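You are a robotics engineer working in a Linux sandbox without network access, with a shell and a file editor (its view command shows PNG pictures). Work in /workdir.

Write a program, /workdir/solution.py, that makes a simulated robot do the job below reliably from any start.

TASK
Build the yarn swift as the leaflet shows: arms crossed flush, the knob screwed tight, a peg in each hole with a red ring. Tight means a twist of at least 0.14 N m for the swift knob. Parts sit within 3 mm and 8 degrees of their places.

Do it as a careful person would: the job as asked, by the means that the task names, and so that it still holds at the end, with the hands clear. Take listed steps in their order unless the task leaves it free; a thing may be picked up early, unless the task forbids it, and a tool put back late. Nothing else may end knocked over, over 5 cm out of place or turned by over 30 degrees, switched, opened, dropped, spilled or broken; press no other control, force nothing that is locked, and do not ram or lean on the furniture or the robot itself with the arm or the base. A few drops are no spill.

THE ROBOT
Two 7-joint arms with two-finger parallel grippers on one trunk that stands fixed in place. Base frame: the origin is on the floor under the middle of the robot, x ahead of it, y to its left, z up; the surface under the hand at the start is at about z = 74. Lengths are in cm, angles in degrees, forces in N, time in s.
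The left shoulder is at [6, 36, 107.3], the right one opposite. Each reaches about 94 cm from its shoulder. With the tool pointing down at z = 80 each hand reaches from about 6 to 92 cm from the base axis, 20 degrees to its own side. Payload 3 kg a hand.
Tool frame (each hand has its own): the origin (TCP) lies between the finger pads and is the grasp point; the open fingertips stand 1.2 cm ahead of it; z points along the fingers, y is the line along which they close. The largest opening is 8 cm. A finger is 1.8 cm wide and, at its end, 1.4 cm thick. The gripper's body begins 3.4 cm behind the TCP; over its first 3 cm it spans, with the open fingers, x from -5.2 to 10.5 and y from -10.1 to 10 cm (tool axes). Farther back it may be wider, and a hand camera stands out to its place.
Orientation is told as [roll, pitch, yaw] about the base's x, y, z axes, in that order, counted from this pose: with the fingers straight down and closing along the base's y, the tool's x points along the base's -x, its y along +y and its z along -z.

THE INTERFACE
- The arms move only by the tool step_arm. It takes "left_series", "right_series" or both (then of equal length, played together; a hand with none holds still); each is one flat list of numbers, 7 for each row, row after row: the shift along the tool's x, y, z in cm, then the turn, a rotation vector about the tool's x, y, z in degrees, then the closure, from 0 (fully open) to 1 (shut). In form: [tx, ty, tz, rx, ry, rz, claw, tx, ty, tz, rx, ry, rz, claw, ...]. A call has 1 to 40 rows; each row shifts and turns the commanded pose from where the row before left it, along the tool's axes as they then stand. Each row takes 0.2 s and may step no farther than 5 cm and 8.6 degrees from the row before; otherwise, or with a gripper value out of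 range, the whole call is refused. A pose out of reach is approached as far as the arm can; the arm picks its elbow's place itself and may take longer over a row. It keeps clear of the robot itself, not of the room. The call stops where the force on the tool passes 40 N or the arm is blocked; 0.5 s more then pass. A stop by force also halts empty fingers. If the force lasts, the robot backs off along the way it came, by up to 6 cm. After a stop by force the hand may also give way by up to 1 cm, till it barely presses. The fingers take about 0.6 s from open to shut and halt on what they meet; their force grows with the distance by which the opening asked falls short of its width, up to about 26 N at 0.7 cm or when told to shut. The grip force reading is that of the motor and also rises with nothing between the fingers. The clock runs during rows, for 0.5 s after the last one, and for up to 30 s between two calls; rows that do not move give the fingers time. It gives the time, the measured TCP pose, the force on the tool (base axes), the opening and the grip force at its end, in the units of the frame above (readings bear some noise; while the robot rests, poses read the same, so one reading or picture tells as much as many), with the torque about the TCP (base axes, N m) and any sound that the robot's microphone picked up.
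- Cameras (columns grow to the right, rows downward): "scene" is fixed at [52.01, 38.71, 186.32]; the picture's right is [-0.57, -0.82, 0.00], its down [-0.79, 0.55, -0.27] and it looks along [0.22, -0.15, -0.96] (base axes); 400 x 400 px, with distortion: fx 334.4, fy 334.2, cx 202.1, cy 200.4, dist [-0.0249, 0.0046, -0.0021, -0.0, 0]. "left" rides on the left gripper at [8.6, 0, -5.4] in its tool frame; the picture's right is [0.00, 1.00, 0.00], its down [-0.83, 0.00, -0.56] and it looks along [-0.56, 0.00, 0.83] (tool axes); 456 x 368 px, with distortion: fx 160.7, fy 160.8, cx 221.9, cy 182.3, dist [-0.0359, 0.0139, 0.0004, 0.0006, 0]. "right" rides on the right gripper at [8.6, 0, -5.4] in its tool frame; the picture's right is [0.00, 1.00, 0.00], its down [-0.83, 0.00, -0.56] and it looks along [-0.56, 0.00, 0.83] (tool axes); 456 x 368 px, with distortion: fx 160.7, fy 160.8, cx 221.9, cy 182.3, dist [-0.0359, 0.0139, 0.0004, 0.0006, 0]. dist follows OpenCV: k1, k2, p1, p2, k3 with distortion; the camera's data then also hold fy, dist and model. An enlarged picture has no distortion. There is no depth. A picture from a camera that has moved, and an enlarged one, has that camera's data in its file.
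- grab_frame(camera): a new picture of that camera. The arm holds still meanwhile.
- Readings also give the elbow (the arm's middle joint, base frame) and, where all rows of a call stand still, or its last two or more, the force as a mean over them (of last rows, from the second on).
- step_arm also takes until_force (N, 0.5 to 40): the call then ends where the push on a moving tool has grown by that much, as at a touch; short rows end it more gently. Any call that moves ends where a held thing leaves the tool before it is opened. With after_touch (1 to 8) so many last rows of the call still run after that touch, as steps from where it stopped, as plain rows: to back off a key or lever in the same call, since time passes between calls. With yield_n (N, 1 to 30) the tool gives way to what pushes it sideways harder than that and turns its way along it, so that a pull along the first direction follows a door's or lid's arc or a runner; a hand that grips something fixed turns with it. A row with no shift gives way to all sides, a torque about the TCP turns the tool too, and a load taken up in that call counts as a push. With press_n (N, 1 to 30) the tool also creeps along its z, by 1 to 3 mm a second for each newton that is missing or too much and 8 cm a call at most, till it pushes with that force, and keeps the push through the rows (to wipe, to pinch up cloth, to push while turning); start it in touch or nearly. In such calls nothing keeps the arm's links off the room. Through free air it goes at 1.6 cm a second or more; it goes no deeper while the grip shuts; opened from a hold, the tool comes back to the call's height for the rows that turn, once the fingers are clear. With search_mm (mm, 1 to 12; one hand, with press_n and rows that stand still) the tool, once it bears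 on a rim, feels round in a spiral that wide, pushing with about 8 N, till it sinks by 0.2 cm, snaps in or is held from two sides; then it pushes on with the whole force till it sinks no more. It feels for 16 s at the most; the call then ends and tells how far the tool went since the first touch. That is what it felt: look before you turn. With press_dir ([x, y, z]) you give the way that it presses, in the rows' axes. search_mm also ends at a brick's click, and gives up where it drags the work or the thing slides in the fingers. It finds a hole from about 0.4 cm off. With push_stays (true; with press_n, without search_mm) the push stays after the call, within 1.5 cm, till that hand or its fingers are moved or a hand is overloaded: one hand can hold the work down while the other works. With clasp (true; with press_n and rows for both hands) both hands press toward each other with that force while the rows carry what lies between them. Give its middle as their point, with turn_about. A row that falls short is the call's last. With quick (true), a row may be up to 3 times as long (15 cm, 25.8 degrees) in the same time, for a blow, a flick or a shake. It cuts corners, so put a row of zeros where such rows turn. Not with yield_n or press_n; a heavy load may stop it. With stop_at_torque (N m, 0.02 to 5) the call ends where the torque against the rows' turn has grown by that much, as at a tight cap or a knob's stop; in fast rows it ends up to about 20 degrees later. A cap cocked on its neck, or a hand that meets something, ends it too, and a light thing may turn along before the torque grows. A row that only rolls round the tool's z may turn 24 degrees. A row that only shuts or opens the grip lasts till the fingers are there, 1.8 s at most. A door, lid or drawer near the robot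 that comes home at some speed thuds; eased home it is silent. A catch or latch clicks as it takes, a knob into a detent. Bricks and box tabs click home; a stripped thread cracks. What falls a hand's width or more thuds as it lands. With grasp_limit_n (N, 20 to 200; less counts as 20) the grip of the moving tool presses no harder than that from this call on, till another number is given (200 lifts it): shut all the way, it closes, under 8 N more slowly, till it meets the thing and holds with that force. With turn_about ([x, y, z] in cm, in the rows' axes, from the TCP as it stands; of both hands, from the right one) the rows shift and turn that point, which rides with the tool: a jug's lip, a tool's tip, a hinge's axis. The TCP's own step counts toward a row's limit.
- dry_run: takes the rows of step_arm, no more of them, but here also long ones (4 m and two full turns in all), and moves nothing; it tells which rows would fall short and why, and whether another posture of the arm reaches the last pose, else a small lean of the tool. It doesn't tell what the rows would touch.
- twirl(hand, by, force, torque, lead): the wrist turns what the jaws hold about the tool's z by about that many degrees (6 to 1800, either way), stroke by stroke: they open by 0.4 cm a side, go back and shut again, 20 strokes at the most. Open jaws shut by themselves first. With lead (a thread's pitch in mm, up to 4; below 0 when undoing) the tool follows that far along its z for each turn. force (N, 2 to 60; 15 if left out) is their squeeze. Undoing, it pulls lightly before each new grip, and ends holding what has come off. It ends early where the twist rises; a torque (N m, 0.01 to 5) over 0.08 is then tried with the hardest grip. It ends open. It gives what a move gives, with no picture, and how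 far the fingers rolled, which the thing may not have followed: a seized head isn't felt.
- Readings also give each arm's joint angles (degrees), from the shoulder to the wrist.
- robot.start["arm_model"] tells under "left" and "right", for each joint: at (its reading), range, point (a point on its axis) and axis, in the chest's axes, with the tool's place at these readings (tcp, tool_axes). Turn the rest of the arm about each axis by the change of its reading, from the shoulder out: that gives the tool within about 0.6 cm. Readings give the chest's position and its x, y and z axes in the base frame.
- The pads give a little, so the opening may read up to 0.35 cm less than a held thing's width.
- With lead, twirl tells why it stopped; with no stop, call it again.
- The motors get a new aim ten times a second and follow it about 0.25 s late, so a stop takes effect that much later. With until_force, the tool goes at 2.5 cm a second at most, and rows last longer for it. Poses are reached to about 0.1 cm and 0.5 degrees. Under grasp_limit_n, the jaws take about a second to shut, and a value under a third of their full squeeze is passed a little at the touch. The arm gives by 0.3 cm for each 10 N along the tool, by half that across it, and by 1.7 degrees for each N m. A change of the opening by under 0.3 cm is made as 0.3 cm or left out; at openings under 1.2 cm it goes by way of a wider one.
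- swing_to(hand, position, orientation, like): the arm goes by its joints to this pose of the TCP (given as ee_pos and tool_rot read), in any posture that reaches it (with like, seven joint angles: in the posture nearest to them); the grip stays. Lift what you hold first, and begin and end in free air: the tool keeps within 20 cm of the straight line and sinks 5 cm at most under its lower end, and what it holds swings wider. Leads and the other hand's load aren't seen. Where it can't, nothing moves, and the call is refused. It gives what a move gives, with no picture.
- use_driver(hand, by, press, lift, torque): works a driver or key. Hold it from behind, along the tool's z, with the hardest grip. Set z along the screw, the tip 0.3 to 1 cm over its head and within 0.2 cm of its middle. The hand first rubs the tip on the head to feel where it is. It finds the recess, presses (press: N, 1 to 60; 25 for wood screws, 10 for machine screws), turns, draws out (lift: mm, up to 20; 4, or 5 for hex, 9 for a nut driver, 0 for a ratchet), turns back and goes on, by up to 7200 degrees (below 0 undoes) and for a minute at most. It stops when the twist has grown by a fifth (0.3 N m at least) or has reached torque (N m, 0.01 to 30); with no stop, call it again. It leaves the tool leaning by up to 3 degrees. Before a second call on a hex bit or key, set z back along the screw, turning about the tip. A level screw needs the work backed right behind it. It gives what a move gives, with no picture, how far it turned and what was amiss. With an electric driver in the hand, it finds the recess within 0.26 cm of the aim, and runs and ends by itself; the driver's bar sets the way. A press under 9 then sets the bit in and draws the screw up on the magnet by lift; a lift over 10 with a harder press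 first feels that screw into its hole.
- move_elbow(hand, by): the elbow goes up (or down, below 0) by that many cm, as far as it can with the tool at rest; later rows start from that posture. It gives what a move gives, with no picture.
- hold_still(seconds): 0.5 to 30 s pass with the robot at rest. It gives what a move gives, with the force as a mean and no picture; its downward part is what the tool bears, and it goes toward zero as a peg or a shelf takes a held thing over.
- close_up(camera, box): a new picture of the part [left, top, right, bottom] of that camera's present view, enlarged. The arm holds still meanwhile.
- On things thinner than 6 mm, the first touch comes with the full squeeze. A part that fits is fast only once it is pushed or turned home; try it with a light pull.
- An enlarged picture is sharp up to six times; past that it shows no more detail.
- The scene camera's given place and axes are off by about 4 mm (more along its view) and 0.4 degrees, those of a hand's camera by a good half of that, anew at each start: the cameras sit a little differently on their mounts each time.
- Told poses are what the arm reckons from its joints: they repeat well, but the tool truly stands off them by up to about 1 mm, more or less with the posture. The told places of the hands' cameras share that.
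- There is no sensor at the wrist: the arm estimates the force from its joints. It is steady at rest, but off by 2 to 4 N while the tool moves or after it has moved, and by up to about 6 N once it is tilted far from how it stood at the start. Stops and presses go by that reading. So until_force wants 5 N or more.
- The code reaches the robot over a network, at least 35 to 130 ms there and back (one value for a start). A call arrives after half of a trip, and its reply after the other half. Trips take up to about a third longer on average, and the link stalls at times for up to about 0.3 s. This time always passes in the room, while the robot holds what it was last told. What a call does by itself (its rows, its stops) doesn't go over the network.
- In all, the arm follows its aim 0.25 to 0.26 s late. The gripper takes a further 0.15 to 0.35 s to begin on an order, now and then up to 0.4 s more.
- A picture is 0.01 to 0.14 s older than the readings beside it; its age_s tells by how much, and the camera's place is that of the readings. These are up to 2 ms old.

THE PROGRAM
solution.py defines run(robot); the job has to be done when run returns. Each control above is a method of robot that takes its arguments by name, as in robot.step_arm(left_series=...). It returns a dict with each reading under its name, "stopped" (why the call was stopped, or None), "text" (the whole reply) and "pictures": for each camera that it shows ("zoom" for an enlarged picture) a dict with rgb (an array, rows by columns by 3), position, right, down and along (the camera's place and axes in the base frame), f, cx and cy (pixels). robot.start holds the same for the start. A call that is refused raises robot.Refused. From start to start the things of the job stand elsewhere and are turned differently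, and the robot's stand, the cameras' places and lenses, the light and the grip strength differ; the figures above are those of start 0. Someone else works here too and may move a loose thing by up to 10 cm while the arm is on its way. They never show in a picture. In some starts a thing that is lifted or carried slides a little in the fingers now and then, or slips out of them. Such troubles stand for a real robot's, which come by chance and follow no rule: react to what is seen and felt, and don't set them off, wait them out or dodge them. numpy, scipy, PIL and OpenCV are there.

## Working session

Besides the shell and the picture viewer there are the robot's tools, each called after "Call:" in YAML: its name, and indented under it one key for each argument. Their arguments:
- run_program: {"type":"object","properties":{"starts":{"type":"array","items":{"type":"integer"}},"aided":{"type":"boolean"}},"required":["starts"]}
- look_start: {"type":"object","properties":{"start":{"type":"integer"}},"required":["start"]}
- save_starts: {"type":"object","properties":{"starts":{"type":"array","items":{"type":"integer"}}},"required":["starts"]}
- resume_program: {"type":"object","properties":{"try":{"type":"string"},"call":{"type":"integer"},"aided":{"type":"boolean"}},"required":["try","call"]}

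Start 0 reads:
time_s: 0.0
left_ee_pos: [58.07, 32.66, 105.57]
left_tool_rot: [0.0, 0.0, 0.0]
left_contact_force: [0.0, 0.0, 0.0]
left_wrist_torque: [0.0, 0.0, 0.0]
left_width: 8.0
left_gripper_force: 0.1
left_joint angles: [2.4, -3.5, 1.2, 125.0, 0.1, 58.4, 3.6]
left_elbow: [12.31, 35.61, 139.3]
right_ee_pos: [63.38, -20.8, 104.26]
right_tool_rot: [-0.1, 0.0, 0.0]
right_contact_force: [0.0, 0.0, 0.0]
right_wrist_torque: [0.0, 0.0, 0.0]
right_width: 8.0
right_gripper_force: 0.1
right_joint angles: [10.7, 9.3, 4.4, 110.9, -1.0, 59.8, 15.5]
right_elbow: [18.91, -32.89, 137.19]
chest position: [-0.01, -0.01, 107.3]
chest axes: [[1.0, -0.0004, 0.0], [0.0004, 1.0, 0.0], [0.0, 0.0, 1.0]]
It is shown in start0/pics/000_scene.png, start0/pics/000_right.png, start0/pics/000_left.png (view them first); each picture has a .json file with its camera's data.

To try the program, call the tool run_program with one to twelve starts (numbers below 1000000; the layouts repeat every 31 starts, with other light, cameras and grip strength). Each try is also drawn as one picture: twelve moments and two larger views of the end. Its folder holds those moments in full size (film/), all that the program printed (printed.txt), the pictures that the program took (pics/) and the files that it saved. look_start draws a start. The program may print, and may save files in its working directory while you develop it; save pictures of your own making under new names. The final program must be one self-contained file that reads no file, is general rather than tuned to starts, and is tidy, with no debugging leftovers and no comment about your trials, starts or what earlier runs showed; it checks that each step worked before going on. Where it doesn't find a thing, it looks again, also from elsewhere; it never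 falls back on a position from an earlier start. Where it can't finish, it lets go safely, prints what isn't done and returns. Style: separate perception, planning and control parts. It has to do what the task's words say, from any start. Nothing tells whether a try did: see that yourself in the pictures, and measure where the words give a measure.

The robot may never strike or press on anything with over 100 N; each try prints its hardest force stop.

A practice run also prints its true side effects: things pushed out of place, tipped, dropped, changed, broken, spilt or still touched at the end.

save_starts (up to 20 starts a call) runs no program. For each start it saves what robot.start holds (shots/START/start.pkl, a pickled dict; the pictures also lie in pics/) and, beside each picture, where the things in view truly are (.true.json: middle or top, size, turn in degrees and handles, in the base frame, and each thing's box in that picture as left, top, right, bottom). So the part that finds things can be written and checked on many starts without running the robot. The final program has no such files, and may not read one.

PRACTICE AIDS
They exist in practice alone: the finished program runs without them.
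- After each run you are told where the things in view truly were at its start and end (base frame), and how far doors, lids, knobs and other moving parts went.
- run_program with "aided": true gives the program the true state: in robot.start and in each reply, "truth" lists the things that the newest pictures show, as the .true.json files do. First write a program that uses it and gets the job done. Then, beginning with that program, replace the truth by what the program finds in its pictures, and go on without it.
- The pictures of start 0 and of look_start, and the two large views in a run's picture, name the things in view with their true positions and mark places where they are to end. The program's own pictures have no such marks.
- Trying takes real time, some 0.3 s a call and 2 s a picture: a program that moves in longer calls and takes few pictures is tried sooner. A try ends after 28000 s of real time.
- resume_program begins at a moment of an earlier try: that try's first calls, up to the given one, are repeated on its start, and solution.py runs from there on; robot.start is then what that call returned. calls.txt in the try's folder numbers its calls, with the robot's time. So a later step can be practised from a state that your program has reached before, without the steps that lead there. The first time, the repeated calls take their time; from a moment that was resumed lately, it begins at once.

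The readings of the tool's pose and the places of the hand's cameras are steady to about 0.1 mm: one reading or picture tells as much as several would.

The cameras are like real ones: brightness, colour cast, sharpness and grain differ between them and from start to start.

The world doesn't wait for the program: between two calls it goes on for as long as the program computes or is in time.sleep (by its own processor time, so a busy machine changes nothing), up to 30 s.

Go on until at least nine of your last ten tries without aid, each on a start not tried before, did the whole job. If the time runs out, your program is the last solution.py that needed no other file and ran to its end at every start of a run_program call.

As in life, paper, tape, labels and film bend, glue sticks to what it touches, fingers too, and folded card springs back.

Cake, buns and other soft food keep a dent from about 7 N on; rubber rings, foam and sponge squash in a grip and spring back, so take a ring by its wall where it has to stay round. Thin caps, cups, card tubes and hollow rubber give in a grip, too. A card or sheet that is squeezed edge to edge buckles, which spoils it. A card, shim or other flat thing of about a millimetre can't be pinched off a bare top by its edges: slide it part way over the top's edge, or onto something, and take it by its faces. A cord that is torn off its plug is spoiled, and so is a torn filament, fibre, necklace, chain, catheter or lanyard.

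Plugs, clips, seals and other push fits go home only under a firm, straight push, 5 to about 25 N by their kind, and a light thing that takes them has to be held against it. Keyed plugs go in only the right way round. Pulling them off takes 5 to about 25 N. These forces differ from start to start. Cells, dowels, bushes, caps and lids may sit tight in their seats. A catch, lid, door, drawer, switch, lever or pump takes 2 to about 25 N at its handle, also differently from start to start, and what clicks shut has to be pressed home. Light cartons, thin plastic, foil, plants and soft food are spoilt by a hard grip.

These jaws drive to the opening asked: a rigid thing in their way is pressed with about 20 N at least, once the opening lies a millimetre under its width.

```bash
cd /workdir; ls -laR . | head -50; for f in start0/pics/*.json; do echo $f; cat $f; echo; done; nproc; python3 -V
```

```text
.:
total 16
drwxr-xr-x  4 agent agent 4096 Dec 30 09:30 .
drwxr-xr-x 22 root  root  4096 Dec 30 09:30 ..
drwxr-xr-x  2 agent agent 4096 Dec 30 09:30 pics
drwxr-xr-x  3 agent agent 4096 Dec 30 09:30 start0

./pics:
total 8
drwxr-xr-x 2 agent agent 4096 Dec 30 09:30 .
drwxr-xr-x 4 agent agent 4096 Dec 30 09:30 ..

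./start0:
total 12
drwxr-xr-x 3 agent agent 4096 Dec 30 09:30 .
drwxr-xr-x 4 agent agent 4096 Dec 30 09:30 ..
drwxr-xr-x 2 agent agent 4096 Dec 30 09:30 pics

./start0/pics:
total 652
drwxr-xr-x 2 agent agent   4096 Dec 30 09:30 .
drwxr-xr-x 3 agent agent   4096 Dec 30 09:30 ..
-rw-r--r-- 1 agent agent    272 Jan  1  1970 000_left.json
-rw-r--r-- 1 agent agent 210818 Jan  1  1970 000_left.png
-rw-r--r-- 1 agent agent    271 Jan  1  1970 000_right.json
-rw-r--r-- 1 agent agent 207904 Jan  1  1970 000_right.png
-rw-r--r-- 1 agent agent    273 Jan  1  1970 000_scene.json
-rw-r--r-- 1 agent agent 221432 Jan  1  1970 000_scene.png
start0/pics/000_left.json
{"position": [49.48, 32.7, 110.91], "right": [0.0012, 1.0, -0.0004], "down": [0.8275, -0.0008, 0.5614], "along": [0.5614, -0.0011, -0.8275], "f": 160.7, "cx": 221.9, "cy": 182.3, "fy": 160.8, "dist": [-0.0359, 0.0139, 0.0004, 0.0006, 0], "model": "radial", "age_s": 0.049}
start0/pics/000_right.json
{"position": [54.84, -20.8, 109.7], "right": [0.0011, 1.0, -0.0022], "down": [0.8274, 0.0003, 0.5617], "along": [0.5617, -0.0024, -0.8274], "f": 160.7, "cx": 221.9, "cy": 182.3, "fy": 160.8, "dist": [-0.0359, 0.0139, 0.0004, 0.0006, 0], "model": "radial", "age_s": 0.037}
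start0/pics/000_scene.json
{"position": [52.01, 38.71, 186.32], "right": [-0.569, -0.8223, 0.0], "down": [-0.7922, 0.5482, -0.2679], "along": [0.2203, -0.1525, -0.9634], "f": 334.4, "cx": 202.1, "cy": 200.4, "fy": 334.2, "dist": [-0.0249, 0.0046, -0.0021, -0.0, 0], "model": "radial", "age_s": 0.066}
2
Python 3.13.15
```

View /workdir/start0/pics/000_scene.png

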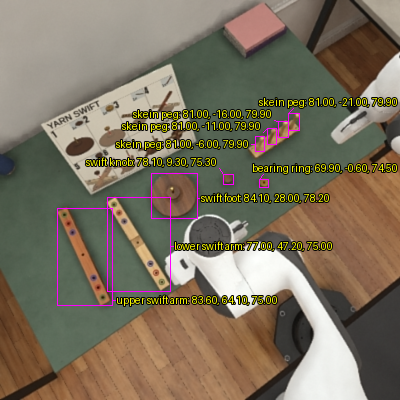

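View /workdir/start0/pics/000_right.png

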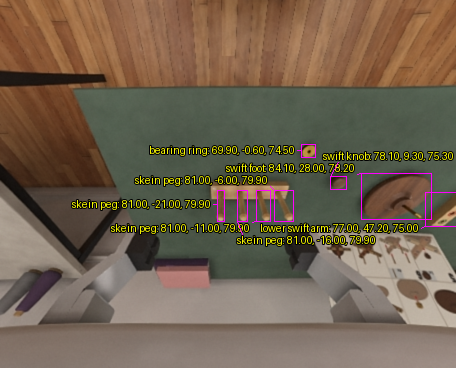

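View /workdir/start0/pics/000_left.png

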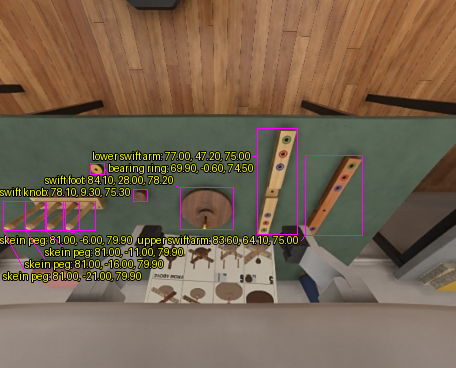

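Call:
save_starts:
  starts: [0,1,2,3,4,5,6,7,8,9,10,11,12,13,14,15,16,17,18,19]

```text
shots/0: start.pkl, pics/000_scene.true.json, pics/000_right.true.json, pics/000_left.true.json
shots/1: start.pkl, pics/000_scene.true.json, pics/000_right.true.json, pics/000_left.true.json
shots/2: start.pkl, pics/000_scene.true.json, pics/000_right.true.json, pics/000_left.true.json
shots/3: start.pkl, pics/000_scene.true.json, pics/000_right.true.json, pics/000_left.true.json
shots/4: start.pkl, pics/000_scene.true.json, pics/000_right.true.json, pics/000_left.true.json
shots/5: start.pkl, pics/000_scene.true.json, pics/000_right.true.json, pics/000_left.true.json
shots/6: start.pkl, pics/000_scene.true.json, pics/000_right.true.json, pics/000_left.true.json
shots/7: start.pkl, pics/000_scene.true.json, pics/000_right.true.json, pics/000_left.true.json
shots/8: start.pkl, pics/000_scene.true.json, pics/000_right.true.json, pics/000_left.true.json
shots/9: start.pkl, pics/000_scene.true.json, pics/000_right.true.json, pics/000_left.true.json
shots/10: start.pkl, pics/000_scene.true.json, pics/000_right.true.json, pics/000_left.true.json
shots/11: start.pkl, pics/000_scene.true.json, pics/000_right.true.json, pics/000_left.true.json
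shots/12: start.pkl, pics/000_scene.true.json, pics/000_right.true.json, pics/000_left.true.json
shots/13: start.pkl, pics/000_scene.true.json, pics/000_right.true.json, pics/000_left.true.json
shots/14: start.pkl, pics/000_scene.true.json, pics/000_right.true.json, pics/000_left.true.json
shots/15: start.pkl, pics/000_scene.true.json, pics/000_right.true.json, pics/000_left.true.json
shots/16: start.pkl, pics/000_scene.true.json, pics/000_right.true.json, pics/000_left.true.json
shots/17: start.pkl, pics/000_scene.true.json, pics/000_right.true.json, pics/000_left.true.json
shots/18: start.pkl, pics/000_scene.true.json, pics/000_right.true.json, pics/000_left.true.json
shots/19: start.pkl, pics/000_scene.true.json, pics/000_right.true.json, pics/000_left.true.json
```

```bash
cd /workdir; ls; ls shots | head -30; ls -R shots/0; cat shots/0/pics/*scene.true.json
```

```text
pics
shots
start0
0
1
10
11
12
13
14
15
16
17
18
19
2
3
4
5
6
7
8
9
shots/0:
pics
start.pkl

shots/0/pics:
000_left.json
000_left.png
000_left.true.json
000_right.json
000_right.png
000_right.true.json
000_scene.json
000_scene.png
000_scene.true.json
{"time_s": 0.0, "things": [{"name": "swift foot", "centre": [84.1, 28.0, 78.2], "size": [16.0, 16.0, 8.4], "yaw": 170.0, "tilt": 0, "foot_top_z": [74.0, 82.4], "box": [151, 173, 197, 218]}, {"name": "bearing ring", "centre": [69.9, -0.6, 74.5], "size": [3.0, 3.0, 1.0], "yaw": -138.0, "tilt": 0, "foot_top_z": [74.0, 75.0], "box": [259, 179, 268, 187]}, {"name": "lower swift arm", "centre": [77.0, 47.2, 75.0], "size": [35.0, 3.4, 2.0], "yaw": -1.0, "tilt": 0, "foot_top_z": [74.0, 76.0], "box": [107, 197, 170, 291]}, {"name": "upper swift arm", "centre": [83.6, 64.1, 75.0], "size": [35.0, 3.4, 2.0], "yaw": 175.0, "tilt": 0, "foot_top_z": [74.0, 76.0], "box":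 [57, 208, 112, 305]}, {"name": "skein peg", "centre": [81.0, -6.0, 79.9], "size": [1.7, 1.7, 10.8], "yaw": -90.0, "tilt": 0, "foot_top_z": [74.5, 85.3], "box": [255, 136, 264, 151]}, {"name": "skein peg", "centre": [81.0, -11.0, 79.9], "size": [1.7, 1.7, 10.8], "yaw": -90.0, "tilt": 0, "foot_top_z": [74.5, 85.3], "box": [267, 128, 276, 144]}, {"name": "skein peg", "centre": [81.0, -16.0, 79.9], "size": [1.7, 1.7, 10.8], "yaw": -90.0, "tilt": 0, "foot_top_z": [74.5, 85.3], "box": [278, 121, 288, 137]}, {"name": "skein peg", "centre": [81.0, -21.0, 79.9], "size": [1.7, 1.7, 10.8], "yaw": -90.0, "tilt": 0, "foot_top_z": [74.5, 85.3], "box": [288, 113, 299, 130]}, {"name": "swift knob", "centre": [78.1, 9.3, 75.3], "size": [3.4, 3.4, 2.6], "yaw": -29.0, "tilt": 0, "foot_top_z": [74.0, 76.6], "box": [223, 174, 233, 184]}]}
```

```bash
cd /workdir; cat > t_dump.py <<'E'
import json,pickle,glob
for s in range(31):
    try: d=pickle.load(open(f'shots/{s}/start.pkl','rb'))
    except Exception: continue
    print('---',s,d['left_ee_pos'],d['right_ee_pos'],d['chest_position'] if 'chest_position' in d else '', d['pictures']['scene']['position'])
    T=json.load(open(f'shots/{s}/pics/000_scene.true.json'))['things']
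    for t in T: print('   ',t['name'],t['centre'],t['size'],t['yaw'],t['tilt'])
d=pickle.load(open('shots/0/start.pkl','rb'))
for k,v in d.items():
    if k=='pictures': print({a:{x:(y if x!='rgb' else y.shape) for x,y in b.items()} for a,b in v.items()})
    else: print(k,v)
E
python3 t_dump.py
```

```text
--- 0 [58.07, 32.66, 105.57] [63.38, -20.8, 104.26]  [ 52.01  38.71 186.32]
    swift foot [84.1, 28.0, 78.2] [16.0, 16.0, 8.4] 170.0 0
    bearing ring [69.9, -0.6, 74.5] [3.0, 3.0, 1.0] -138.0 0
    lower swift arm [77.0, 47.2, 75.0] [35.0, 3.4, 2.0] -1.0 0
    upper swift arm [83.6, 64.1, 75.0] [35.0, 3.4, 2.0] 175.0 0
    skein peg [81.0, -6.0, 79.9] [1.7, 1.7, 10.8] -90.0 0
    skein peg [81.0, -11.0, 79.9] [1.7, 1.7, 10.8] -90.0 0
    skein peg [81.0, -16.0, 79.9] [1.7, 1.7, 10.8] -90.0 0
    skein peg [81.0, -21.0, 79.9] [1.7, 1.7, 10.8] -90.0 0
    swift knob [78.1, 9.3, 75.3] [3.4, 3.4, 2.6] -29.0 0
--- 1 [59.68, 18.74, 104.17] [48.21, -32.67, 101.06]  [ 47.63  14.93 185.72]
    swift foot [73.7, 0.2, 78.2] [16.0, 16.0, 8.4] -157.0 0
    bearing ring [84.0, -16.6, 74.5] [3.0, 3.0, 1.0] -115.0 0
    lower swift arm [83.1, 28.7, 75.0] [35.0, 3.4, 2.0] -23.0 0
    upper swift arm [79.5, 45.5, 75.0] [35.0, 3.4, 2.0] 15.0 0
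    skein peg [76.0, -21.0, 79.9] [1.7, 1.7, 10.8] -90.0 0
    skein peg [76.0, -26.0, 79.9] [1.7, 1.7, 10.8] -90.0 0
    skein peg [76.0, -31.0, 79.9] [1.7, 1.7, 10.8] -90.0 0
    skein peg [76.0, -36.0, 79.9] [1.7, 1.7, 10.8] -90.0 0
    swift knob [64.1, -22.3, 75.3] [3.4, 3.4, 2.6] 120.0 0
--- 2 [66.44, 18.15, 101.61] [35.22, -66.15, 102.96]  [ 10.99   1.01 225.28]
    swift foot [70.0, 9.6, 78.2] [16.0, 16.0, 8.4] -157.0 0
    bearing ring [64.1, -31.2, 74.5] [3.0, 3.0, 1.0] -59.0 0
    lower swift arm [79.6, 29.4, 75.0] [35.0, 3.4, 2.0] -5.0 0
    upper swift arm [81.6, 38.1, 75.0] [35.0, 3.4, 2.0] -8.0 0
    skein peg [76.0, -21.0, 79.9] [1.7, 1.7, 10.8] -90.0 0
    skein peg [76.0, -26.0, 79.9] [1.7, 1.7, 10.8] -90.0 0
    skein peg [76.0, -31.0, 79.9] [1.7, 1.7, 10.8] -90.0 0
    skein peg [76.0, -36.0, 79.9] [1.7, 1.7, 10.8] -90.0 0
    swift knob [63.9, -18.7, 75.3] [3.4, 3.4, 2.6] 171.0 0
    leaflet [98.1, 1.1, 87.3] [42.0, 19.3, 26.5] -102.0 0
--- 3 [45.25, 25.71, 106.73] [59.88, -15.69, 100.43]  [ 40.24  17.09 190.25]
    swift foot [76.6, 20.9, 78.2] [16.0, 16.0, 8.4] 26.0 0
    bearing ring [72.4, -4.3, 74.5] [3.0, 3.0, 1.0] -37.0 0
    lower swift arm [77.1, 38.8, 75.0] [35.0, 3.4, 2.0] -4.0 0
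    upper swift arm [81.2, 59.4, 75.0] [35.0, 3.4, 2.0] -141.0 0
    skein peg [81.0, -11.0, 79.9] [1.7, 1.7, 10.8] -90.0 0
    skein peg [81.0, -16.0, 79.9] [1.7, 1.7, 10.8] -90.0 0
    skein peg [81.0, -21.0, 79.9] [1.7, 1.7, 10.8] -90.0 0
    skein peg [81.0, -26.0, 79.9] [1.7, 1.7, 10.8] -90.0 0
    swift knob [71.0, -15.8, 75.3] [3.4, 3.4, 2.6] 123.0 0
--- 4 [59.04, 26.18, 103.65] [46.37, -72.05, 98.82]  [ 56.39 -83.49 179.09]
    swift foot [74.1, 10.9, 78.2] [16.0, 16.0, 8.4] -155.0 0
    bearing ring [83.7, -5.4, 74.5] [3.0, 3.0, 1.0] -36.0 0
    lower swift arm [75.3, 34.3, 75.0] [35.0, 3.4, 2.0] 176.0 0
    upper swift arm [83.9, 48.5, 75.0] [35.0, 3.4, 2.0] 165.0 0
    skein peg [76.0, -6.0, 79.9] [1.7, 1.7, 10.8] -90.0 0
    skein peg [76.0, -11.0, 79.9] [1.7, 1.7, 10.8] -90.0 0
    skein peg [76.0, -16.0, 79.9] [1.7, 1.7, 10.8] -90.0 0
    skein peg [76.0, -21.0, 79.9] [1.7, 1.7, 10.8] -90.0 0
    swift knob [64.5, -24.8, 75.3] [3.4, 3.4, 2.6] -157.0 0
--- 5 [56.01, 17.72, 104.51] [44.82, -27.02, 107.64]  [ 44.56  16.37 184.27]
    swift foot [79.1, -1.8, 78.2] [16.0, 16.0, 8.4] -76.0 0
    bearing ring [67.6, -15.8, 74.5] [3.0, 3.0, 1.0] -136.0 0
    lower swift arm [74.2, 27.5, 75.0] [35.0, 3.4, 2.0] 3.0 0
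    upper swift arm [86.9, 40.6, 75.0] [35.0, 3.4, 2.0] -176.0 0
    skein peg [76.0, -21.0, 79.9] [1.7, 1.7, 10.8] -90.0 0
    skein peg [76.0, -26.0, 79.9] [1.7, 1.7, 10.8] -90.0 0
    skein peg [76.0, -31.0, 79.9] [1.7, 1.7, 10.8] -90.0 0
    skein peg [76.0, -36.0, 79.9] [1.7, 1.7, 10.8] -90.0 0
    swift knob [60.8, -17.6, 75.3] [3.4, 3.4, 2.6] 114.0 0
--- 6 [60.08, 30.61, 104.03] [61.45, -13.69, 98.96]  [ 74.17 -48.94 167.48]
    swift foot [77.6, 23.3, 78.2] [16.0, 16.0, 8.4] -29.0 0
    bearing ring [76.3, -3.1, 74.5] [3.0, 3.0, 1.0] -21.0 0
    lower swift arm [82.0, 40.0, 75.0] [35.0, 3.4, 2.0] 4.0 0
    upper swift arm [88.9, 55.9, 75.0] [35.0, 3.4, 2.0] -151.0 0
    skein peg [81.0, -11.0, 79.9] [1.7, 1.7, 10.8] -90.0 0
    skein peg [81.0, -16.0, 79.9] [1.7, 1.7, 10.8] -90.0 0
    skein peg [81.0, -21.0, 79.9] [1.7, 1.7, 10.8] -90.0 0
    skein peg [81.0, -26.0, 79.9] [1.7, 1.7, 10.8] -90.0 0
    swift knob [73.9, -9.4, 75.3] [3.4, 3.4, 2.6] -75.0 0
--- 7 [64.17, 24.89, 107.0] [61.79, -31.15, 105.28]  [ 50.64  -4.47 189.76]
    swift foot [69.3, 10.5, 78.2] [16.0, 16.0, 8.4] -97.0 0
    bearing ring [71.3, -4.3, 74.5] [3.0, 3.0, 1.0] 28.0 0
    lower swift arm [72.8, 27.5, 75.0] [35.0, 3.4, 2.0] 167.0 0
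    upper swift arm [81.5, 45.6, 75.0] [35.0, 3.4, 2.0] -31.0 0
    skein peg [76.0, -21.0, 79.9] [1.7, 1.7, 10.8] -90.0 0
    skein peg [76.0, -26.0, 79.9] [1.7, 1.7, 10.8] -90.0 0
    skein peg [76.0, -31.0, 79.9] [1.7, 1.7, 10.8] -90.0 0
    skein peg [76.0, -36.0, 79.9] [1.7, 1.7, 10.8] -90.0 0
    swift knob [73.2, -11.6, 75.3] [3.4, 3.4, 2.6] 34.0 0
--- 8 [56.14, 21.65, 100.13] [51.97, -30.82, 108.54]  [ 57.65  40.47 183.48]
    swift foot [74.5, 7.6, 78.2] [16.0, 16.0, 8.4] 21.0 0
    bearing ring [69.7, -14.6, 74.5] [3.0, 3.0, 1.0] 18.0 0
    lower swift arm [83.5, 30.9, 75.0] [35.0, 3.4, 2.0] 5.0 0
    upper swift arm [70.4, 47.3, 75.0] [35.0, 3.4, 2.0] 9.0 0
    skein peg [76.0, -21.0, 79.9] [1.7, 1.7, 10.8] -90.0 0
    skein peg [76.0, -26.0, 79.9] [1.7, 1.7, 10.8] -90.0 0
    skein peg [76.0, -31.0, 79.9] [1.7, 1.7, 10.8] -90.0 0
    skein peg [76.0, -36.0, 79.9] [1.7, 1.7, 10.8] -90.0 0
    swift knob [88.7, -20.1, 75.3] [3.4, 3.4, 2.6] 119.0 0
--- 9 [57.98, 32.63, 109.07] [58.29, -20.56, 105.49]  [ 45.    -5.17 181.91]
    swift foot [65.3, 14.2, 78.2] [16.0, 16.0, 8.4] -162.0 0
    bearing ring [82.5, 10.5, 74.5] [3.0, 3.0, 1.0] 133.0 0
    lower swift arm [72.0, 31.3, 75.0] [35.0, 3.4, 2.0] -11.0 0
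    upper swift arm [76.7, 54.0, 75.0] [35.0, 3.4, 2.0] 23.0 0
    skein peg [76.0, -11.0, 79.9] [1.7, 1.7, 10.8] -90.0 0
    skein peg [76.0, -16.0, 79.9] [1.7, 1.7, 10.8] -90.0 0
    skein peg [76.0, -21.0, 79.9] [1.7, 1.7, 10.8] -90.0 0
    skein peg [76.0, -26.0, 79.9] [1.7, 1.7, 10.8] -90.0 0
    swift knob [65.6, -5.4, 75.3] [3.4, 3.4, 2.6] -122.0 0
--- 10 [66.95, 18.27, 100.61] [57.23, -37.15, 108.32]  [ 55.    17.68 183.88]
    swift foot [78.8, 10.0, 78.2] [16.0, 16.0, 8.4] 140.0 0
    bearing ring [87.4, -5.3, 74.5] [3.0, 3.0, 1.0] 16.0 0
    lower swift arm [85.9, 28.0, 75.0] [35.0, 3.4, 2.0] 6.0 0
    upper swift arm [77.9, 41.6, 75.0] [35.0, 3.4, 2.0] -11.0 0
    skein peg [76.0, -21.0, 79.9] [1.7, 1.7, 10.8] -90.0 0
    skein peg [76.0, -26.0, 79.9] [1.7, 1.7, 10.8] -90.0 0
    skein peg [76.0, -31.0, 79.9] [1.7, 1.7, 10.8] -90.0 0
    skein peg [76.0, -36.0, 79.9] [1.7, 1.7, 10.8] -90.0 0
    swift knob [85.9, -39.1, 75.3] [3.4, 3.4, 2.6] 147.0 0
--- 11 [60.18, 18.9, 104.97] [36.48, -64.92, 103.66]  [ 45.64  -4.06 210.41]
    swift foot [66.7, 18.1, 78.2] [16.0, 16.0, 8.4] -156.0 0
    bearing ring [67.5, -6.5, 74.5] [3.0, 3.0, 1.0] 33.0 0
    lower swift arm [86.3, 22.2, 75.0] [35.0, 3.4, 2.0] 100.0 0
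    upper swift arm [83.9, 60.8, 75.0] [35.0, 3.4, 2.0] -158.0 0
    skein peg [76.0, -11.0, 79.9] [1.7, 1.7, 10.8] -90.0 0
    skein peg [76.0, -16.0, 79.9] [1.7, 1.7, 10.8] -90.0 0
    skein peg [76.0, -21.0, 79.9] [1.7, 1.7, 10.8] -90.0 0
    skein peg [76.0, -26.0, 79.9] [1.7, 1.7, 10.8] -90.0 0
    swift knob [70.1, -30.1, 75.3] [3.4, 3.4, 2.6] -6.0 0
--- 12 [52.98, 10.91, 98.88] [61.06, -31.1, 99.51]  [ 39.78   4.02 184.07]
    swift foot [75.5, -2.6, 78.2] [16.0, 16.0, 8.4] 108.0 0
    bearing ring [73.0, -24.3, 74.5] [3.0, 3.0, 1.0] 24.0 0
    lower swift arm [84.8, 18.1, 75.0] [35.0, 3.4, 2.0] -157.0 0
    upper swift arm [84.2, 46.9, 75.0] [35.0, 3.4, 2.0] -37.0 0
    skein peg [81.0, -21.0, 79.9] [1.7, 1.7, 10.8] -90.0 0
    skein peg [81.0, -26.0, 79.9] [1.7, 1.7, 10.8] -90.0 0
    skein peg [81.0, -31.0, 79.9] [1.7, 1.7, 10.8] -90.0 0
    skein peg [81.0, -36.0, 79.9] [1.7, 1.7, 10.8] -90.0 0
    swift knob [63.5, -26.6, 75.3] [3.4, 3.4, 2.6] 133.0 0
--- 13 [56.38, 23.89, 104.19] [58.37, -26.06, 102.32]  [ 31.27  24.68 217.71]
    swift foot [83.9, 1.1, 78.2] [16.0, 16.0, 8.4] 84.0 0
    bearing ring [85.1, -34.3, 74.5] [3.0, 3.0, 1.0] -138.0 0
    lower swift arm [81.3, 25.8, 75.0] [35.0, 3.4, 2.0] -45.0 0
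    upper swift arm [77.2, 53.7, 75.0] [35.0, 3.4, 2.0] -18.0 0
    skein peg [76.0, -11.0, 79.9] [1.7, 1.7, 10.8] -90.0 0
    skein peg [76.0, -16.0, 79.9] [1.7, 1.7, 10.8] -90.0 0
    skein peg [76.0, -21.0, 79.9] [1.7, 1.7, 10.8] -90.0 0
    skein peg [76.0, -26.0, 79.9] [1.7, 1.7, 10.8] -90.0 0
    swift knob [63.7, -7.3, 75.3] [3.4, 3.4, 2.6] -17.0 0
--- 14 [50.13, 11.34, 103.02] [61.9, -28.57, 106.14]  [ 54.93  13.4  186.03]
    swift foot [72.1, 6.2, 78.2] [16.0, 16.0, 8.4] 171.0 0
    bearing ring [84.2, -6.2, 74.5] [3.0, 3.0, 1.0] 94.0 0
    lower swift arm [79.3, 21.8, 75.0] [35.0, 3.4, 2.0] 170.0 0
    upper swift arm [92.8, 36.9, 75.0] [35.0, 3.4, 2.0] -171.0 0
    skein peg [81.0, -16.0, 79.9] [1.7, 1.7, 10.8] -90.0 0
    skein peg [81.0, -21.0, 79.9] [1.7, 1.7, 10.8] -90.0 0
    skein peg [81.0, -26.0, 79.9] [1.7, 1.7, 10.8] -90.0 0
    skein peg [81.0, -31.0, 79.9] [1.7, 1.7, 10.8] -90.0 0
    swift knob [72.1, -34.3, 75.3] [3.4, 3.4, 2.6] 98.0 0
--- 15 [46.11, 26.73, 105.27] [40.98, -59.14, 102.18]  [ 43.37  14.63 205.56]
    swift foot [82.2, 23.9, 78.2] [16.0, 16.0, 8.4] 42.0 0
    bearing ring [61.6, 8.5, 74.5] [3.0, 3.0, 1.0] -84.0 0
    lower swift arm [74.9, 45.8, 75.0] [35.0, 3.4, 2.0] 22.0 0
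    upper swift arm [84.9, 65.2, 75.0] [35.0, 3.4, 2.0] 2.0 0
    skein peg [76.0, -1.0, 79.9] [1.7, 1.7, 10.8] -90.0 0
    skein peg [76.0, -6.0, 79.9] [1.7, 1.7, 10.8] -90.0 0
    skein peg [76.0, -11.0, 79.9] [1.7, 1.7, 10.8] -90.0 0
    skein peg [76.0, -16.0, 79.9] [1.7, 1.7, 10.8] -90.0 0
    swift knob [82.4, -1.6, 75.3] [3.4, 3.4, 2.6] -44.0 0
--- 16 [63.73, 25.89, 109.18] [55.33, -16.99, 104.43]  [ 56.86 -10.99 185.79]
    swift foot [66.4, 16.8, 78.2] [16.0, 16.0, 8.4] 117.0 0
    bearing ring [65.6, 1.0, 74.5] [3.0, 3.0, 1.0] -74.0 0
    lower swift arm [79.2, 32.9, 75.0] [35.0, 3.4, 2.0] -3.0 0
    upper swift arm [77.1, 48.5, 75.0] [35.0, 3.4, 2.0] 33.0 0
    skein peg [76.0, -16.0, 79.9] [1.7, 1.7, 10.8] -90.0 0
    skein peg [76.0, -21.0, 79.9] [1.7, 1.7, 10.8] -90.0 0
    skein peg [76.0, -26.0, 79.9] [1.7, 1.7, 10.8] -90.0 0
    skein peg [76.0, -31.0, 79.9] [1.7, 1.7, 10.8] -90.0 0
    swift knob [85.2, -0.9, 75.3] [3.4, 3.4, 2.6] -79.0 0
--- 17 [49.68, 18.8, 98.67] [46.51, -25.57, 100.46]  [ 47.2   37.84 180.85]
    swift foot [74.5, 3.4, 78.2] [16.0, 16.0, 8.4] -175.0 0
    bearing ring [62.9, 16.7, 74.5] [3.0, 3.0, 1.0] 116.0 0
    lower swift arm [73.5, 30.7, 75.0] [35.0, 3.4, 2.0] -9.0 0
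    upper swift arm [78.2, 46.5, 75.0] [35.0, 3.4, 2.0] -170.0 0
    skein peg [76.0, -16.0, 79.9] [1.7, 1.7, 10.8] -90.0 0
    skein peg [76.0, -21.0, 79.9] [1.7, 1.7, 10.8] -90.0 0
    skein peg [76.0, -26.0, 79.9] [1.7, 1.7, 10.8] -90.0 0
    skein peg [76.0, -31.0, 79.9] [1.7, 1.7, 10.8] -90.0 0
    swift knob [67.3, -14.0, 75.3] [3.4, 3.4, 2.6] -19.0 0
--- 18 [50.73, 41.58, 101.2] [42.73, -56.32, 107.63]  [ 12.07 -84.98 195.75]
    swift foot [75.8, 34.2, 78.2] [16.0, 16.0, 8.4] -97.0 0
    bearing ring [80.0, 11.1, 74.5] [3.0, 3.0, 1.0] -115.0 0
    lower swift arm [73.5, 49.1, 75.0] [35.0, 3.4, 2.0] -3.0 0
    upper swift arm [85.4, 62.2, 75.0] [35.0, 3.4, 2.0] -178.0 0
    skein peg [76.0, -1.0, 79.9] [1.7, 1.7, 10.8] -90.0 0
    skein peg [76.0, -6.0, 79.9] [1.7, 1.7, 10.8] -90.0 0
    skein peg [76.0, -11.0, 79.9] [1.7, 1.7, 10.8] -90.0 0
    skein peg [76.0, -16.0, 79.9] [1.7, 1.7, 10.8] -90.0 0
    swift knob [71.9, 6.4, 75.3] [3.4, 3.4, 2.6] 168.0 0
--- 19 [51.42, 20.43, 104.39] [56.68, -15.49, 102.48]  [ 45.2   -7.01 180.32]
    swift foot [64.4, 16.3, 78.2] [16.0, 16.0, 8.4] -3.0 0
    bearing ring [58.6, 1.1, 74.5] [3.0, 3.0, 1.0] 157.0 0
    lower swift arm [75.2, 34.1, 75.0] [35.0, 3.4, 2.0] -17.0 0
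    upper swift arm [73.0, 52.7, 75.0] [35.0, 3.4, 2.0] -9.0 0
    skein peg [76.0, -11.0, 79.9] [1.7, 1.7, 10.8] -90.0 0
    skein peg [76.0, -16.0, 79.9] [1.7, 1.7, 10.8] -90.0 0
    skein peg [76.0, -21.0, 79.9] [1.7, 1.7, 10.8] -90.0 0
    skein peg [76.0, -26.0, 79.9] [1.7, 1.7, 10.8] -90.0 0
    swift knob [68.2, -13.7, 75.3] [3.4, 3.4, 2.6] -22.0 0
stopped None
text time_s: 0.0
left_ee_pos: [58.07, 32.66, 105.57]
left_tool_rot: [0.0, 0.0, 0.0]
left_contact_force: [0.0, 0.0, 0.0]
left_wrist_torque: [0.0, 0.0, 0.0]
left_width: 8.0
left_gripper_force: 0.1
left_joint angles: [2.4, -3.5, 1.2, 125.0, 0.1, 58.4, 3.6]
left_elbow: [12.31, 35.61, 139.3]
right_ee_pos: [63.38, -20.8, 104.26]
right_tool_rot: [-0.1, 0.0, 0.0]
right_contact_force: [0.0, 0.0, 0.0]
right_wrist_torque: [0.0, 0.0, 0.0]
right_width: 8.0
right_gripper_force: 0.1
right_joint angles: [10.7, 9.3, 4.4, 110.9, -1.0, 59.8, 15.5]
right_elbow: [18.91, -32.89, 137.19]
chest position: [-0.01, -0.01, 107.3]
chest axes: [[1.0, -0.0004, 0.0], [0.0004, 1.0, 0.0], [0.0, 0.0, 1.0]]
time_s 0.0
left_ee_pos [58.07, 32.66, 105.57]
left_tool_rot [0.0, 0.0, 0.0]
left_contact_force [0.0, 0.0, 0.0]
left_wrist_torque [0.0, 0.0, 0.0]
left_width 8.0
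left_gripper_force 0.1
left_joint angles [2.4, -3.5, 1.2, 125.0, 0.1, 58.4, 3.6]
left_elbow [12.31, 35.61, 139.3]
right_ee_pos [63.38, -20.8, 104.26]
right_tool_rot [-0.1, 0.0, 0.0]
right_contact_force [0.0, 0.0, 0.0]
right_wrist_torque [0.0, 0.0, 0.0]
right_width 8.0
right_gripper_force 0.1
right_joint angles [10.7, 9.3, 4.4, 110.9, -1.0, 59.8, 15.5]
right_elbow [18.91, -32.89, 137.19]
chest position [-0.01, -0.01, 107.3]
chest axes [[1.0, -0.0004, 0.0], [0.0004, 1.0, 0.0], [0.0, 0.0, 1.0]]
{'scene': {'position': array([ 52.01,  38.71, 186.32]), 'right': array([-0.569 , -0.8223,  0.    ]), 'down': array([-0.7922,  0.5482, -0.2679]), 'along': array([ 0.2203, -0.1525, -0.9634]), 'f': 334.4, 'cx': 202.1, 'cy': 200.4, 'fy': 334.2, 'dist': array([-0.0249,  0.0046, -0.0021, -0.    ,  0.    ]), 'model': 'radial', 'age_s': 0.066, 'rgb': (400, 400, 3)}, 'right': {'position': array([ 54.84, -20.8 , 109.7 ]), 'right': array([ 0.0011,  1.    , -0.0022]), 'down': array([8.274e-01, 3.000e-04, 5.617e-01]), 'along': array([ 0.5617, -0.0024, -0.8274]), 'f': 160.7, 'cx': 221.9, 'cy': 182.3, 'fy': 160.8, 'dist': array([-0.0359,  0.0139,  0.0004,  0.0006,  0.    ]), 'model': 'radial', 'age_s': 0.037, 'rgb': (368, 456, 3)}, 'left': {'position': array([ 49.48,  32.7 , 110.91]), 'right': array([ 1.2e-03,  1.0e+00, -4.0e-04]), 'down': array([ 8.275e-01, -8.000e-04,  5.614e-01]), 'along': array([ 0.5614, -0.0011, -0.8275]), 'f': 160.7, 'cx': 221.9, 'cy': 182.3, 'fy': 160.8, 'dist': array([-0.0359,  0.0139,  0.0004,  0.0006,  0.    ]), 'model': 'radial', 'age_s': 0.049, 'rgb': (368, 456, 3)}}
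arm_model {'left': {'at': [2.4, -3.48, 1.24, 125.03, 0.1, 58.43, 3.58], 'range': [[-164.0, 164.0], [-99.0, 99.0], [-164.0, 164.0], [6.0, 174.0], [-164.0, 164.0], [-33.0, 179.0], [-209.0, 119.0]], 'point': [[6.0, 36.0, 0.0], [6.0, 36.0, 0.0], [4.09, 36.08, 31.54], [12.3, 35.56, 32.04], [49.27, 33.22, 18.98], [49.27, 33.22, 18.98], [58.06, 32.67, 8.28]], 'axis': [[0.0, 0.0, -1.0], [0.0419, 0.9991, 0.0], [0.0606, -0.0025, -0.9982], [0.0634, 0.998, 0.0013], [-0.8505, 0.0534, 0.5233], [0.0625, 0.998, -0.0002], [-0.0003, 0.0003, 1.0]], 'slides': [False, False, False, False, False, False, False], 'tcp': [58.06, 32.67, -1.72], 'tool_axes': [[-1.0, 0.0, -0.0003], [0.0, 1.0, -0.0003], [0.0003, -0.0003, -1.0]]}, 'right': {'at': [10.71, 9.3, 4.39, 110.94, -0.97, 59.8, 15.51], 'range': [[-164.0, 164.0], [-99.0, 99.0], [-164.0, 164.0], [6.0, 174.0], [-164.0, 164.0], [-33.0, 179.0], [-209.0, 119.0]], 'point': [[6.0, -36.0, 0.0], [6.0, -36.0, 0.0], [11.02, -35.05, 31.18], [18.88, -32.92, 29.86], [54.89, -23.09, 17.66], [54.89, -23.09, 17.66], [63.38, -20.75, 6.96]], 'axis': [[0.0, 0.0, 1.0], [-0.1858, 0.9826, 0.0], [0.1588, 0.03, 0.9869], [-0.2595, 0.9657, 0.0124], [0.8329, 0.2303, -0.5032], [-0.2677, 0.9635, -0.0022], [0.0004, -0.0022, -1.0]], 'slides': [False, False, False, False, False, False, False], 'tcp': [63.38, -20.78, -3.04], 'tool_axes': [[-1.0, -0.0004, -0.0004], [-0.0004, 1.0, -0.0022], [0.0004, -0.0022, -1.0]]}}
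```

Call:
save_starts:
  starts: [20,21,22,23,24,25,26,27,28,29,30]

```text
shots/20: start.pkl, pics/000_scene.true.json, pics/000_right.true.json, pics/000_left.true.json
shots/21: start.pkl, pics/000_scene.true.json, pics/000_right.true.json, pics/000_left.true.json
shots/22: start.pkl, pics/000_scene.true.json, pics/000_right.true.json, pics/000_left.true.json
shots/23: start.pkl, pics/000_scene.true.json, pics/000_right.true.json, pics/000_left.true.json
shots/24: start.pkl, pics/000_scene.true.json, pics/000_right.true.json, pics/000_left.true.json
shots/25: start.pkl, pics/000_scene.true.json, pics/000_right.true.json, pics/000_left.true.json
shots/26: start.pkl, pics/000_scene.true.json, pics/000_right.true.json, pics/000_left.true.json
shots/27: start.pkl, pics/000_scene.true.json, pics/000_right.true.json, pics/000_left.true.json
shots/28: start.pkl, pics/000_scene.true.json, pics/000_right.true.json, pics/000_left.true.json
shots/29: start.pkl, pics/000_scene.true.json, pics/000_right.true.json, pics/000_left.true.json
shots/30: start.pkl, pics/000_scene.true.json, pics/000_right.true.json, pics/000_left.true.json
```

```bash
cd /workdir; python3 t_dump.py | sed -n '/^--- 20/,/^stopped/p' | grep -v "skein peg .*-\(1\|2\|3\)[16]\.0.*XX"; cat > t_mont.py <<'E'
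import cv2,numpy as np
ims=[cv2.imread(f'shots/{s}/pics/000_scene.png') for s in range(31)]
print([i.shape for i in ims])
for k in range(2):
    sub=ims[k*16:(k+1)*16]
    sub=[cv2.resize(i,(400,400)) for i in sub]
    while len(sub)<16: sub.append(np.zeros((400,400,3),np.uint8))
    cv2.imwrite(f'/tmp/m{k}.png',np.vstack([np.hstack(sub[r*4:r*4+4]) for r in range(4)]))
E
python3 t_mont.py
```

```text
--- 20 [58.13, 29.91, 102.04] [61.59, -28.35, 99.77]  [ 56.92  13.38 186.75]
    swift foot [78.5, 8.1, 78.2] [16.0, 16.0, 8.4] -2.0 0
    bearing ring [66.7, -34.0, 74.5] [3.0, 3.0, 1.0] -55.0 0
    lower swift arm [73.7, 26.8, 75.0] [35.0, 3.4, 2.0] 7.0 0
    upper swift arm [77.0, 48.4, 75.0] [35.0, 3.4, 2.0] -14.0 0
    skein peg [76.0, -21.0, 79.9] [1.7, 1.7, 10.8] -90.0 0
    skein peg [76.0, -26.0, 79.9] [1.7, 1.7, 10.8] -90.0 0
    skein peg [76.0, -31.0, 79.9] [1.7, 1.7, 10.8] -90.0 0
    skein peg [76.0, -36.0, 79.9] [1.7, 1.7, 10.8] -90.0 0
    swift knob [64.5, -1.8, 75.3] [3.4, 3.4, 2.6] 121.0 0
--- 21 [62.08, 28.95, 108.2] [37.31, -63.95, 100.07]  [ 66.23 -76.7  180.65]
    swift foot [73.6, 18.6, 78.2] [16.0, 16.0, 8.4] 38.0 0
    bearing ring [82.7, -3.5, 74.5] [3.0, 3.0, 1.0] 115.0 0
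    lower swift arm [78.9, 37.1, 75.0] [35.0, 3.4, 2.0] 1.0 0
    upper swift arm [83.4, 50.2, 75.0] [35.0, 3.4, 2.0] 12.0 0
    skein peg [76.0, -11.0, 79.9] [1.7, 1.7, 10.8] -90.0 0
    skein peg [76.0, -16.0, 79.9] [1.7, 1.7, 10.8] -90.0 0
    skein peg [76.0, -21.0, 79.9] [1.7, 1.7, 10.8] -90.0 0
    skein peg [76.0, -26.0, 79.9] [1.7, 1.7, 10.8] -90.0 0
    swift knob [69.1, -32.8, 75.3] [3.4, 3.4, 2.6] 125.0 0
--- 22 [54.7, 28.17, 100.8] [51.42, -24.69, 103.09]  [ 48.12  -2.28 186.95]
    swift foot [65.6, 1.2, 78.2] [16.0, 16.0, 8.4] 172.0 0
    bearing ring [90.3, -11.1, 74.5] [3.0, 3.0, 1.0] 175.0 0
    lower swift arm [74.8, 24.8, 75.0] [35.0, 3.4, 2.0] 33.0 0
    upper swift arm [81.9, 53.0, 75.0] [35.0, 3.4, 2.0] 173.0 0
    skein peg [76.0, -11.0, 79.9] [1.7, 1.7, 10.8] -90.0 0
    skein peg [76.0, -16.0, 79.9] [1.7, 1.7, 10.8] -90.0 0
    skein peg [76.0, -21.0, 79.9] [1.7, 1.7, 10.8] -90.0 0
    skein peg [76.0, -26.0, 79.9] [1.7, 1.7, 10.8] -90.0 0
    swift knob [79.7, -1.4, 75.3] [3.4, 3.4, 2.6] 159.0 0
--- 23 [48.56, 24.57, 99.8] [37.18, -64.09, 103.63]  [ 32.45   4.14 201.25]
    swift foot [74.3, 12.0, 78.2] [16.0, 16.0, 8.4] 145.0 0
    bearing ring [74.6, -2.3, 74.5] [3.0, 3.0, 1.0] -180.0 0
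    lower swift arm [83.5, 29.7, 75.0] [35.0, 3.4, 2.0] 7.0 0
    upper swift arm [80.7, 52.1, 75.0] [35.0, 3.4, 2.0] -18.0 0
    skein peg [81.0, -11.0, 79.9] [1.7, 1.7, 10.8] -90.0 0
    skein peg [81.0, -16.0, 79.9] [1.7, 1.7, 10.8] -90.0 0
    skein peg [81.0, -21.0, 79.9] [1.7, 1.7, 10.8] -90.0 0
    skein peg [81.0, -26.0, 79.9] [1.7, 1.7, 10.8] -90.0 0
    swift knob [64.0, -13.8, 75.3] [3.4, 3.4, 2.6] -45.0 0
--- 24 [63.93, 25.28, 107.52] [51.69, -21.73, 103.47]  [ 41.3  -11.59 212.47]
    swift foot [84.1, 12.7, 78.2] [16.0, 16.0, 8.4] -158.0 0
    bearing ring [65.2, -7.8, 74.5] [3.0, 3.0, 1.0] -89.0 0
    lower swift arm [77.5, 34.0, 75.0] [35.0, 3.4, 2.0] -12.0 0
    upper swift arm [82.4, 53.8, 75.0] [35.0, 3.4, 2.0] -8.0 0
    skein peg [81.0, -11.0, 79.9] [1.7, 1.7, 10.8] -90.0 0
    skein peg [81.0, -16.0, 79.9] [1.7, 1.7, 10.8] -90.0 0
    skein peg [81.0, -21.0, 79.9] [1.7, 1.7, 10.8] -90.0 0
    skein peg [81.0, -26.0, 79.9] [1.7, 1.7, 10.8] -90.0 0
    swift knob [77.8, -4.3, 75.3] [3.4, 3.4, 2.6] 134.0 0
--- 25 [55.9, 38.12, 107.11] [56.83, -14.99, 107.03]  [ 44.11  49.79 182.  ]
    swift foot [82.8, 32.6, 78.2] [16.0, 16.0, 8.4] -38.0 0
    bearing ring [89.3, 16.9, 74.5] [3.0, 3.0, 1.0] -115.0 0
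    lower swift arm [76.0, 49.4, 75.0] [35.0, 3.4, 2.0] 174.0 0
    upper swift arm [78.3, 69.7, 75.0] [35.0, 3.4, 2.0] -159.0 0
    skein peg [76.0, -1.0, 79.9] [1.7, 1.7, 10.8] -90.0 0
    skein peg [76.0, -6.0, 79.9] [1.7, 1.7, 10.8] -90.0 0
    skein peg [76.0, -11.0, 79.9] [1.7, 1.7, 10.8] -90.0 0
    skein peg [76.0, -16.0, 79.9] [1.7, 1.7, 10.8] -90.0 0
    swift knob [66.5, -14.9, 75.3] [3.4, 3.4, 2.6] 158.0 0
--- 26 [62.23, 24.99, 101.89] [64.21, -23.9, 103.37]  [ 38.68  22.42 216.5 ]
    swift foot [73.2, 7.3, 78.2] [16.0, 16.0, 8.4] 28.0 0
    bearing ring [83.6, -25.9, 74.5] [3.0, 3.0, 1.0] 139.0 0
    lower swift arm [81.4, 30.0, 75.0] [35.0, 3.4, 2.0] 175.0 0
    upper swift arm [81.1, 49.6, 75.0] [35.0, 3.4, 2.0] -175.0 0
    skein peg [76.0, -11.0, 79.9] [1.7, 1.7, 10.8] -90.0 0
    skein peg [76.0, -16.0, 79.9] [1.7, 1.7, 10.8] -90.0 0
    skein peg [76.0, -21.0, 79.9] [1.7, 1.7, 10.8] -90.0 0
    skein peg [76.0, -26.0, 79.9] [1.7, 1.7, 10.8] -90.0 0
    swift knob [62.2, -10.0, 75.3] [3.4, 3.4, 2.6] -70.0 0
--- 27 [55.66, 37.23, 106.32] [66.13, -14.96, 99.93]  [ 47.49  28.58 184.59]
    swift foot [78.8, 11.5, 78.2] [16.0, 16.0, 8.4] -49.0 0
    bearing ring [63.6, -12.4, 74.5] [3.0, 3.0, 1.0] 91.0 0
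    lower swift arm [72.1, 39.8, 75.0] [35.0, 3.4, 2.0] 28.0 0
    upper swift arm [81.2, 57.5, 75.0] [35.0, 3.4, 2.0] 9.0 0
    skein peg [76.0, -6.0, 79.9] [1.7, 1.7, 10.8] -90.0 0
    skein peg [76.0, -11.0, 79.9] [1.7, 1.7, 10.8] -90.0 0
    skein peg [76.0, -16.0, 79.9] [1.7, 1.7, 10.8] -90.0 0
    skein peg [76.0, -21.0, 79.9] [1.7, 1.7, 10.8] -90.0 0
    swift knob [60.1, 0.2, 75.3] [3.4, 3.4, 2.6] -148.0 0
--- 28 [49.83, 27.21, 108.03] [52.04, -21.79, 105.08]  [ 42.3   -6.29 183.57]
    swift foot [71.4, 21.0, 78.2] [16.0, 16.0, 8.4] -89.0 0
    bearing ring [86.0, 20.3, 74.5] [3.0, 3.0, 1.0] -23.0 0
    lower swift arm [78.2, 41.7, 75.0] [35.0, 3.4, 2.0] 14.0 0
    upper swift arm [78.4, 57.8, 75.0] [35.0, 3.4, 2.0] 5.0 0
    skein peg [76.0, -6.0, 79.9] [1.7, 1.7, 10.8] -90.0 0
    skein peg [76.0, -11.0, 79.9] [1.7, 1.7, 10.8] -90.0 0
    skein peg [76.0, -16.0, 79.9] [1.7, 1.7, 10.8] -90.0 0
    skein peg [76.0, -21.0, 79.9] [1.7, 1.7, 10.8] -90.0 0
    swift knob [75.1, -31.4, 75.3] [3.4, 3.4, 2.6] 37.0 0
--- 29 [50.19, 34.61, 104.73] [67.11, -11.6, 100.45]  [ 56.81  32.1  183.76]
    swift foot [78.9, 23.5, 78.2] [16.0, 16.0, 8.4] -179.0 0
    bearing ring [77.6, 8.1, 74.5] [3.0, 3.0, 1.0] -48.0 0
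    lower swift arm [75.9, 39.4, 75.0] [35.0, 3.4, 2.0] -172.0 0
    upper swift arm [80.2, 58.0, 75.0] [35.0, 3.4, 2.0] 153.0 0
    skein peg [76.0, -1.0, 79.9] [1.7, 1.7, 10.8] -90.0 0
    skein peg [76.0, -6.0, 79.9] [1.7, 1.7, 10.8] -90.0 0
    skein peg [76.0, -11.0, 79.9] [1.7, 1.7, 10.8] -90.0 0
    skein peg [76.0, -16.0, 79.9] [1.7, 1.7, 10.8] -90.0 0
    swift knob [86.1, -4.2, 75.3] [3.4, 3.4, 2.6] -14.0 0
--- 30 [63.3, 28.08, 98.82] [44.21, -74.32, 98.71]  [ 24.65 -61.87 183.88]
    swift foot [81.5, 10.8, 78.2] [16.0, 16.0, 8.4] 16.0 0
    bearing ring [59.1, -27.5, 74.5] [3.0, 3.0, 1.0] 58.0 0
    lower swift arm [74.0, 26.1, 75.0] [35.0, 3.4, 2.0] -4.0 0
    upper swift arm [77.6, 44.9, 75.0] [35.0, 3.4, 2.0] -29.0 0
    skein peg [76.0, -21.0, 79.9] [1.7, 1.7, 10.8] -90.0 0
    skein peg [76.0, -26.0, 79.9] [1.7, 1.7, 10.8] -90.0 0
    skein peg [76.0, -31.0, 79.9] [1.7, 1.7, 10.8] -90.0 0
    skein peg [76.0, -36.0, 79.9] [1.7, 1.7, 10.8] -90.0 0
    swift knob [64.7, -12.0, 75.3] [3.4, 3.4, 2.6] 22.0 0
stopped None
[(400, 400, 3), (400, 400, 3), (400, 400, 3), (400, 400, 3), (400, 400, 3), (400, 400, 3), (400, 400, 3), (400, 400, 3), (400, 400, 3), (400, 400, 3), (400, 400, 3), (400, 400, 3), (400, 400, 3), (400, 400, 3), (400, 400, 3), (400, 400, 3), (400, 400, 3), (400, 400, 3), (400, 400, 3), (400, 400, 3), (400, 400, 3), (400, 400, 3), (400, 400, 3), (400, 400, 3), (400, 400, 3), (400, 400, 3), (400, 400, 3), (400, 400, 3), (400, 400, 3), (400, 400, 3), (400, 400, 3)]
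```

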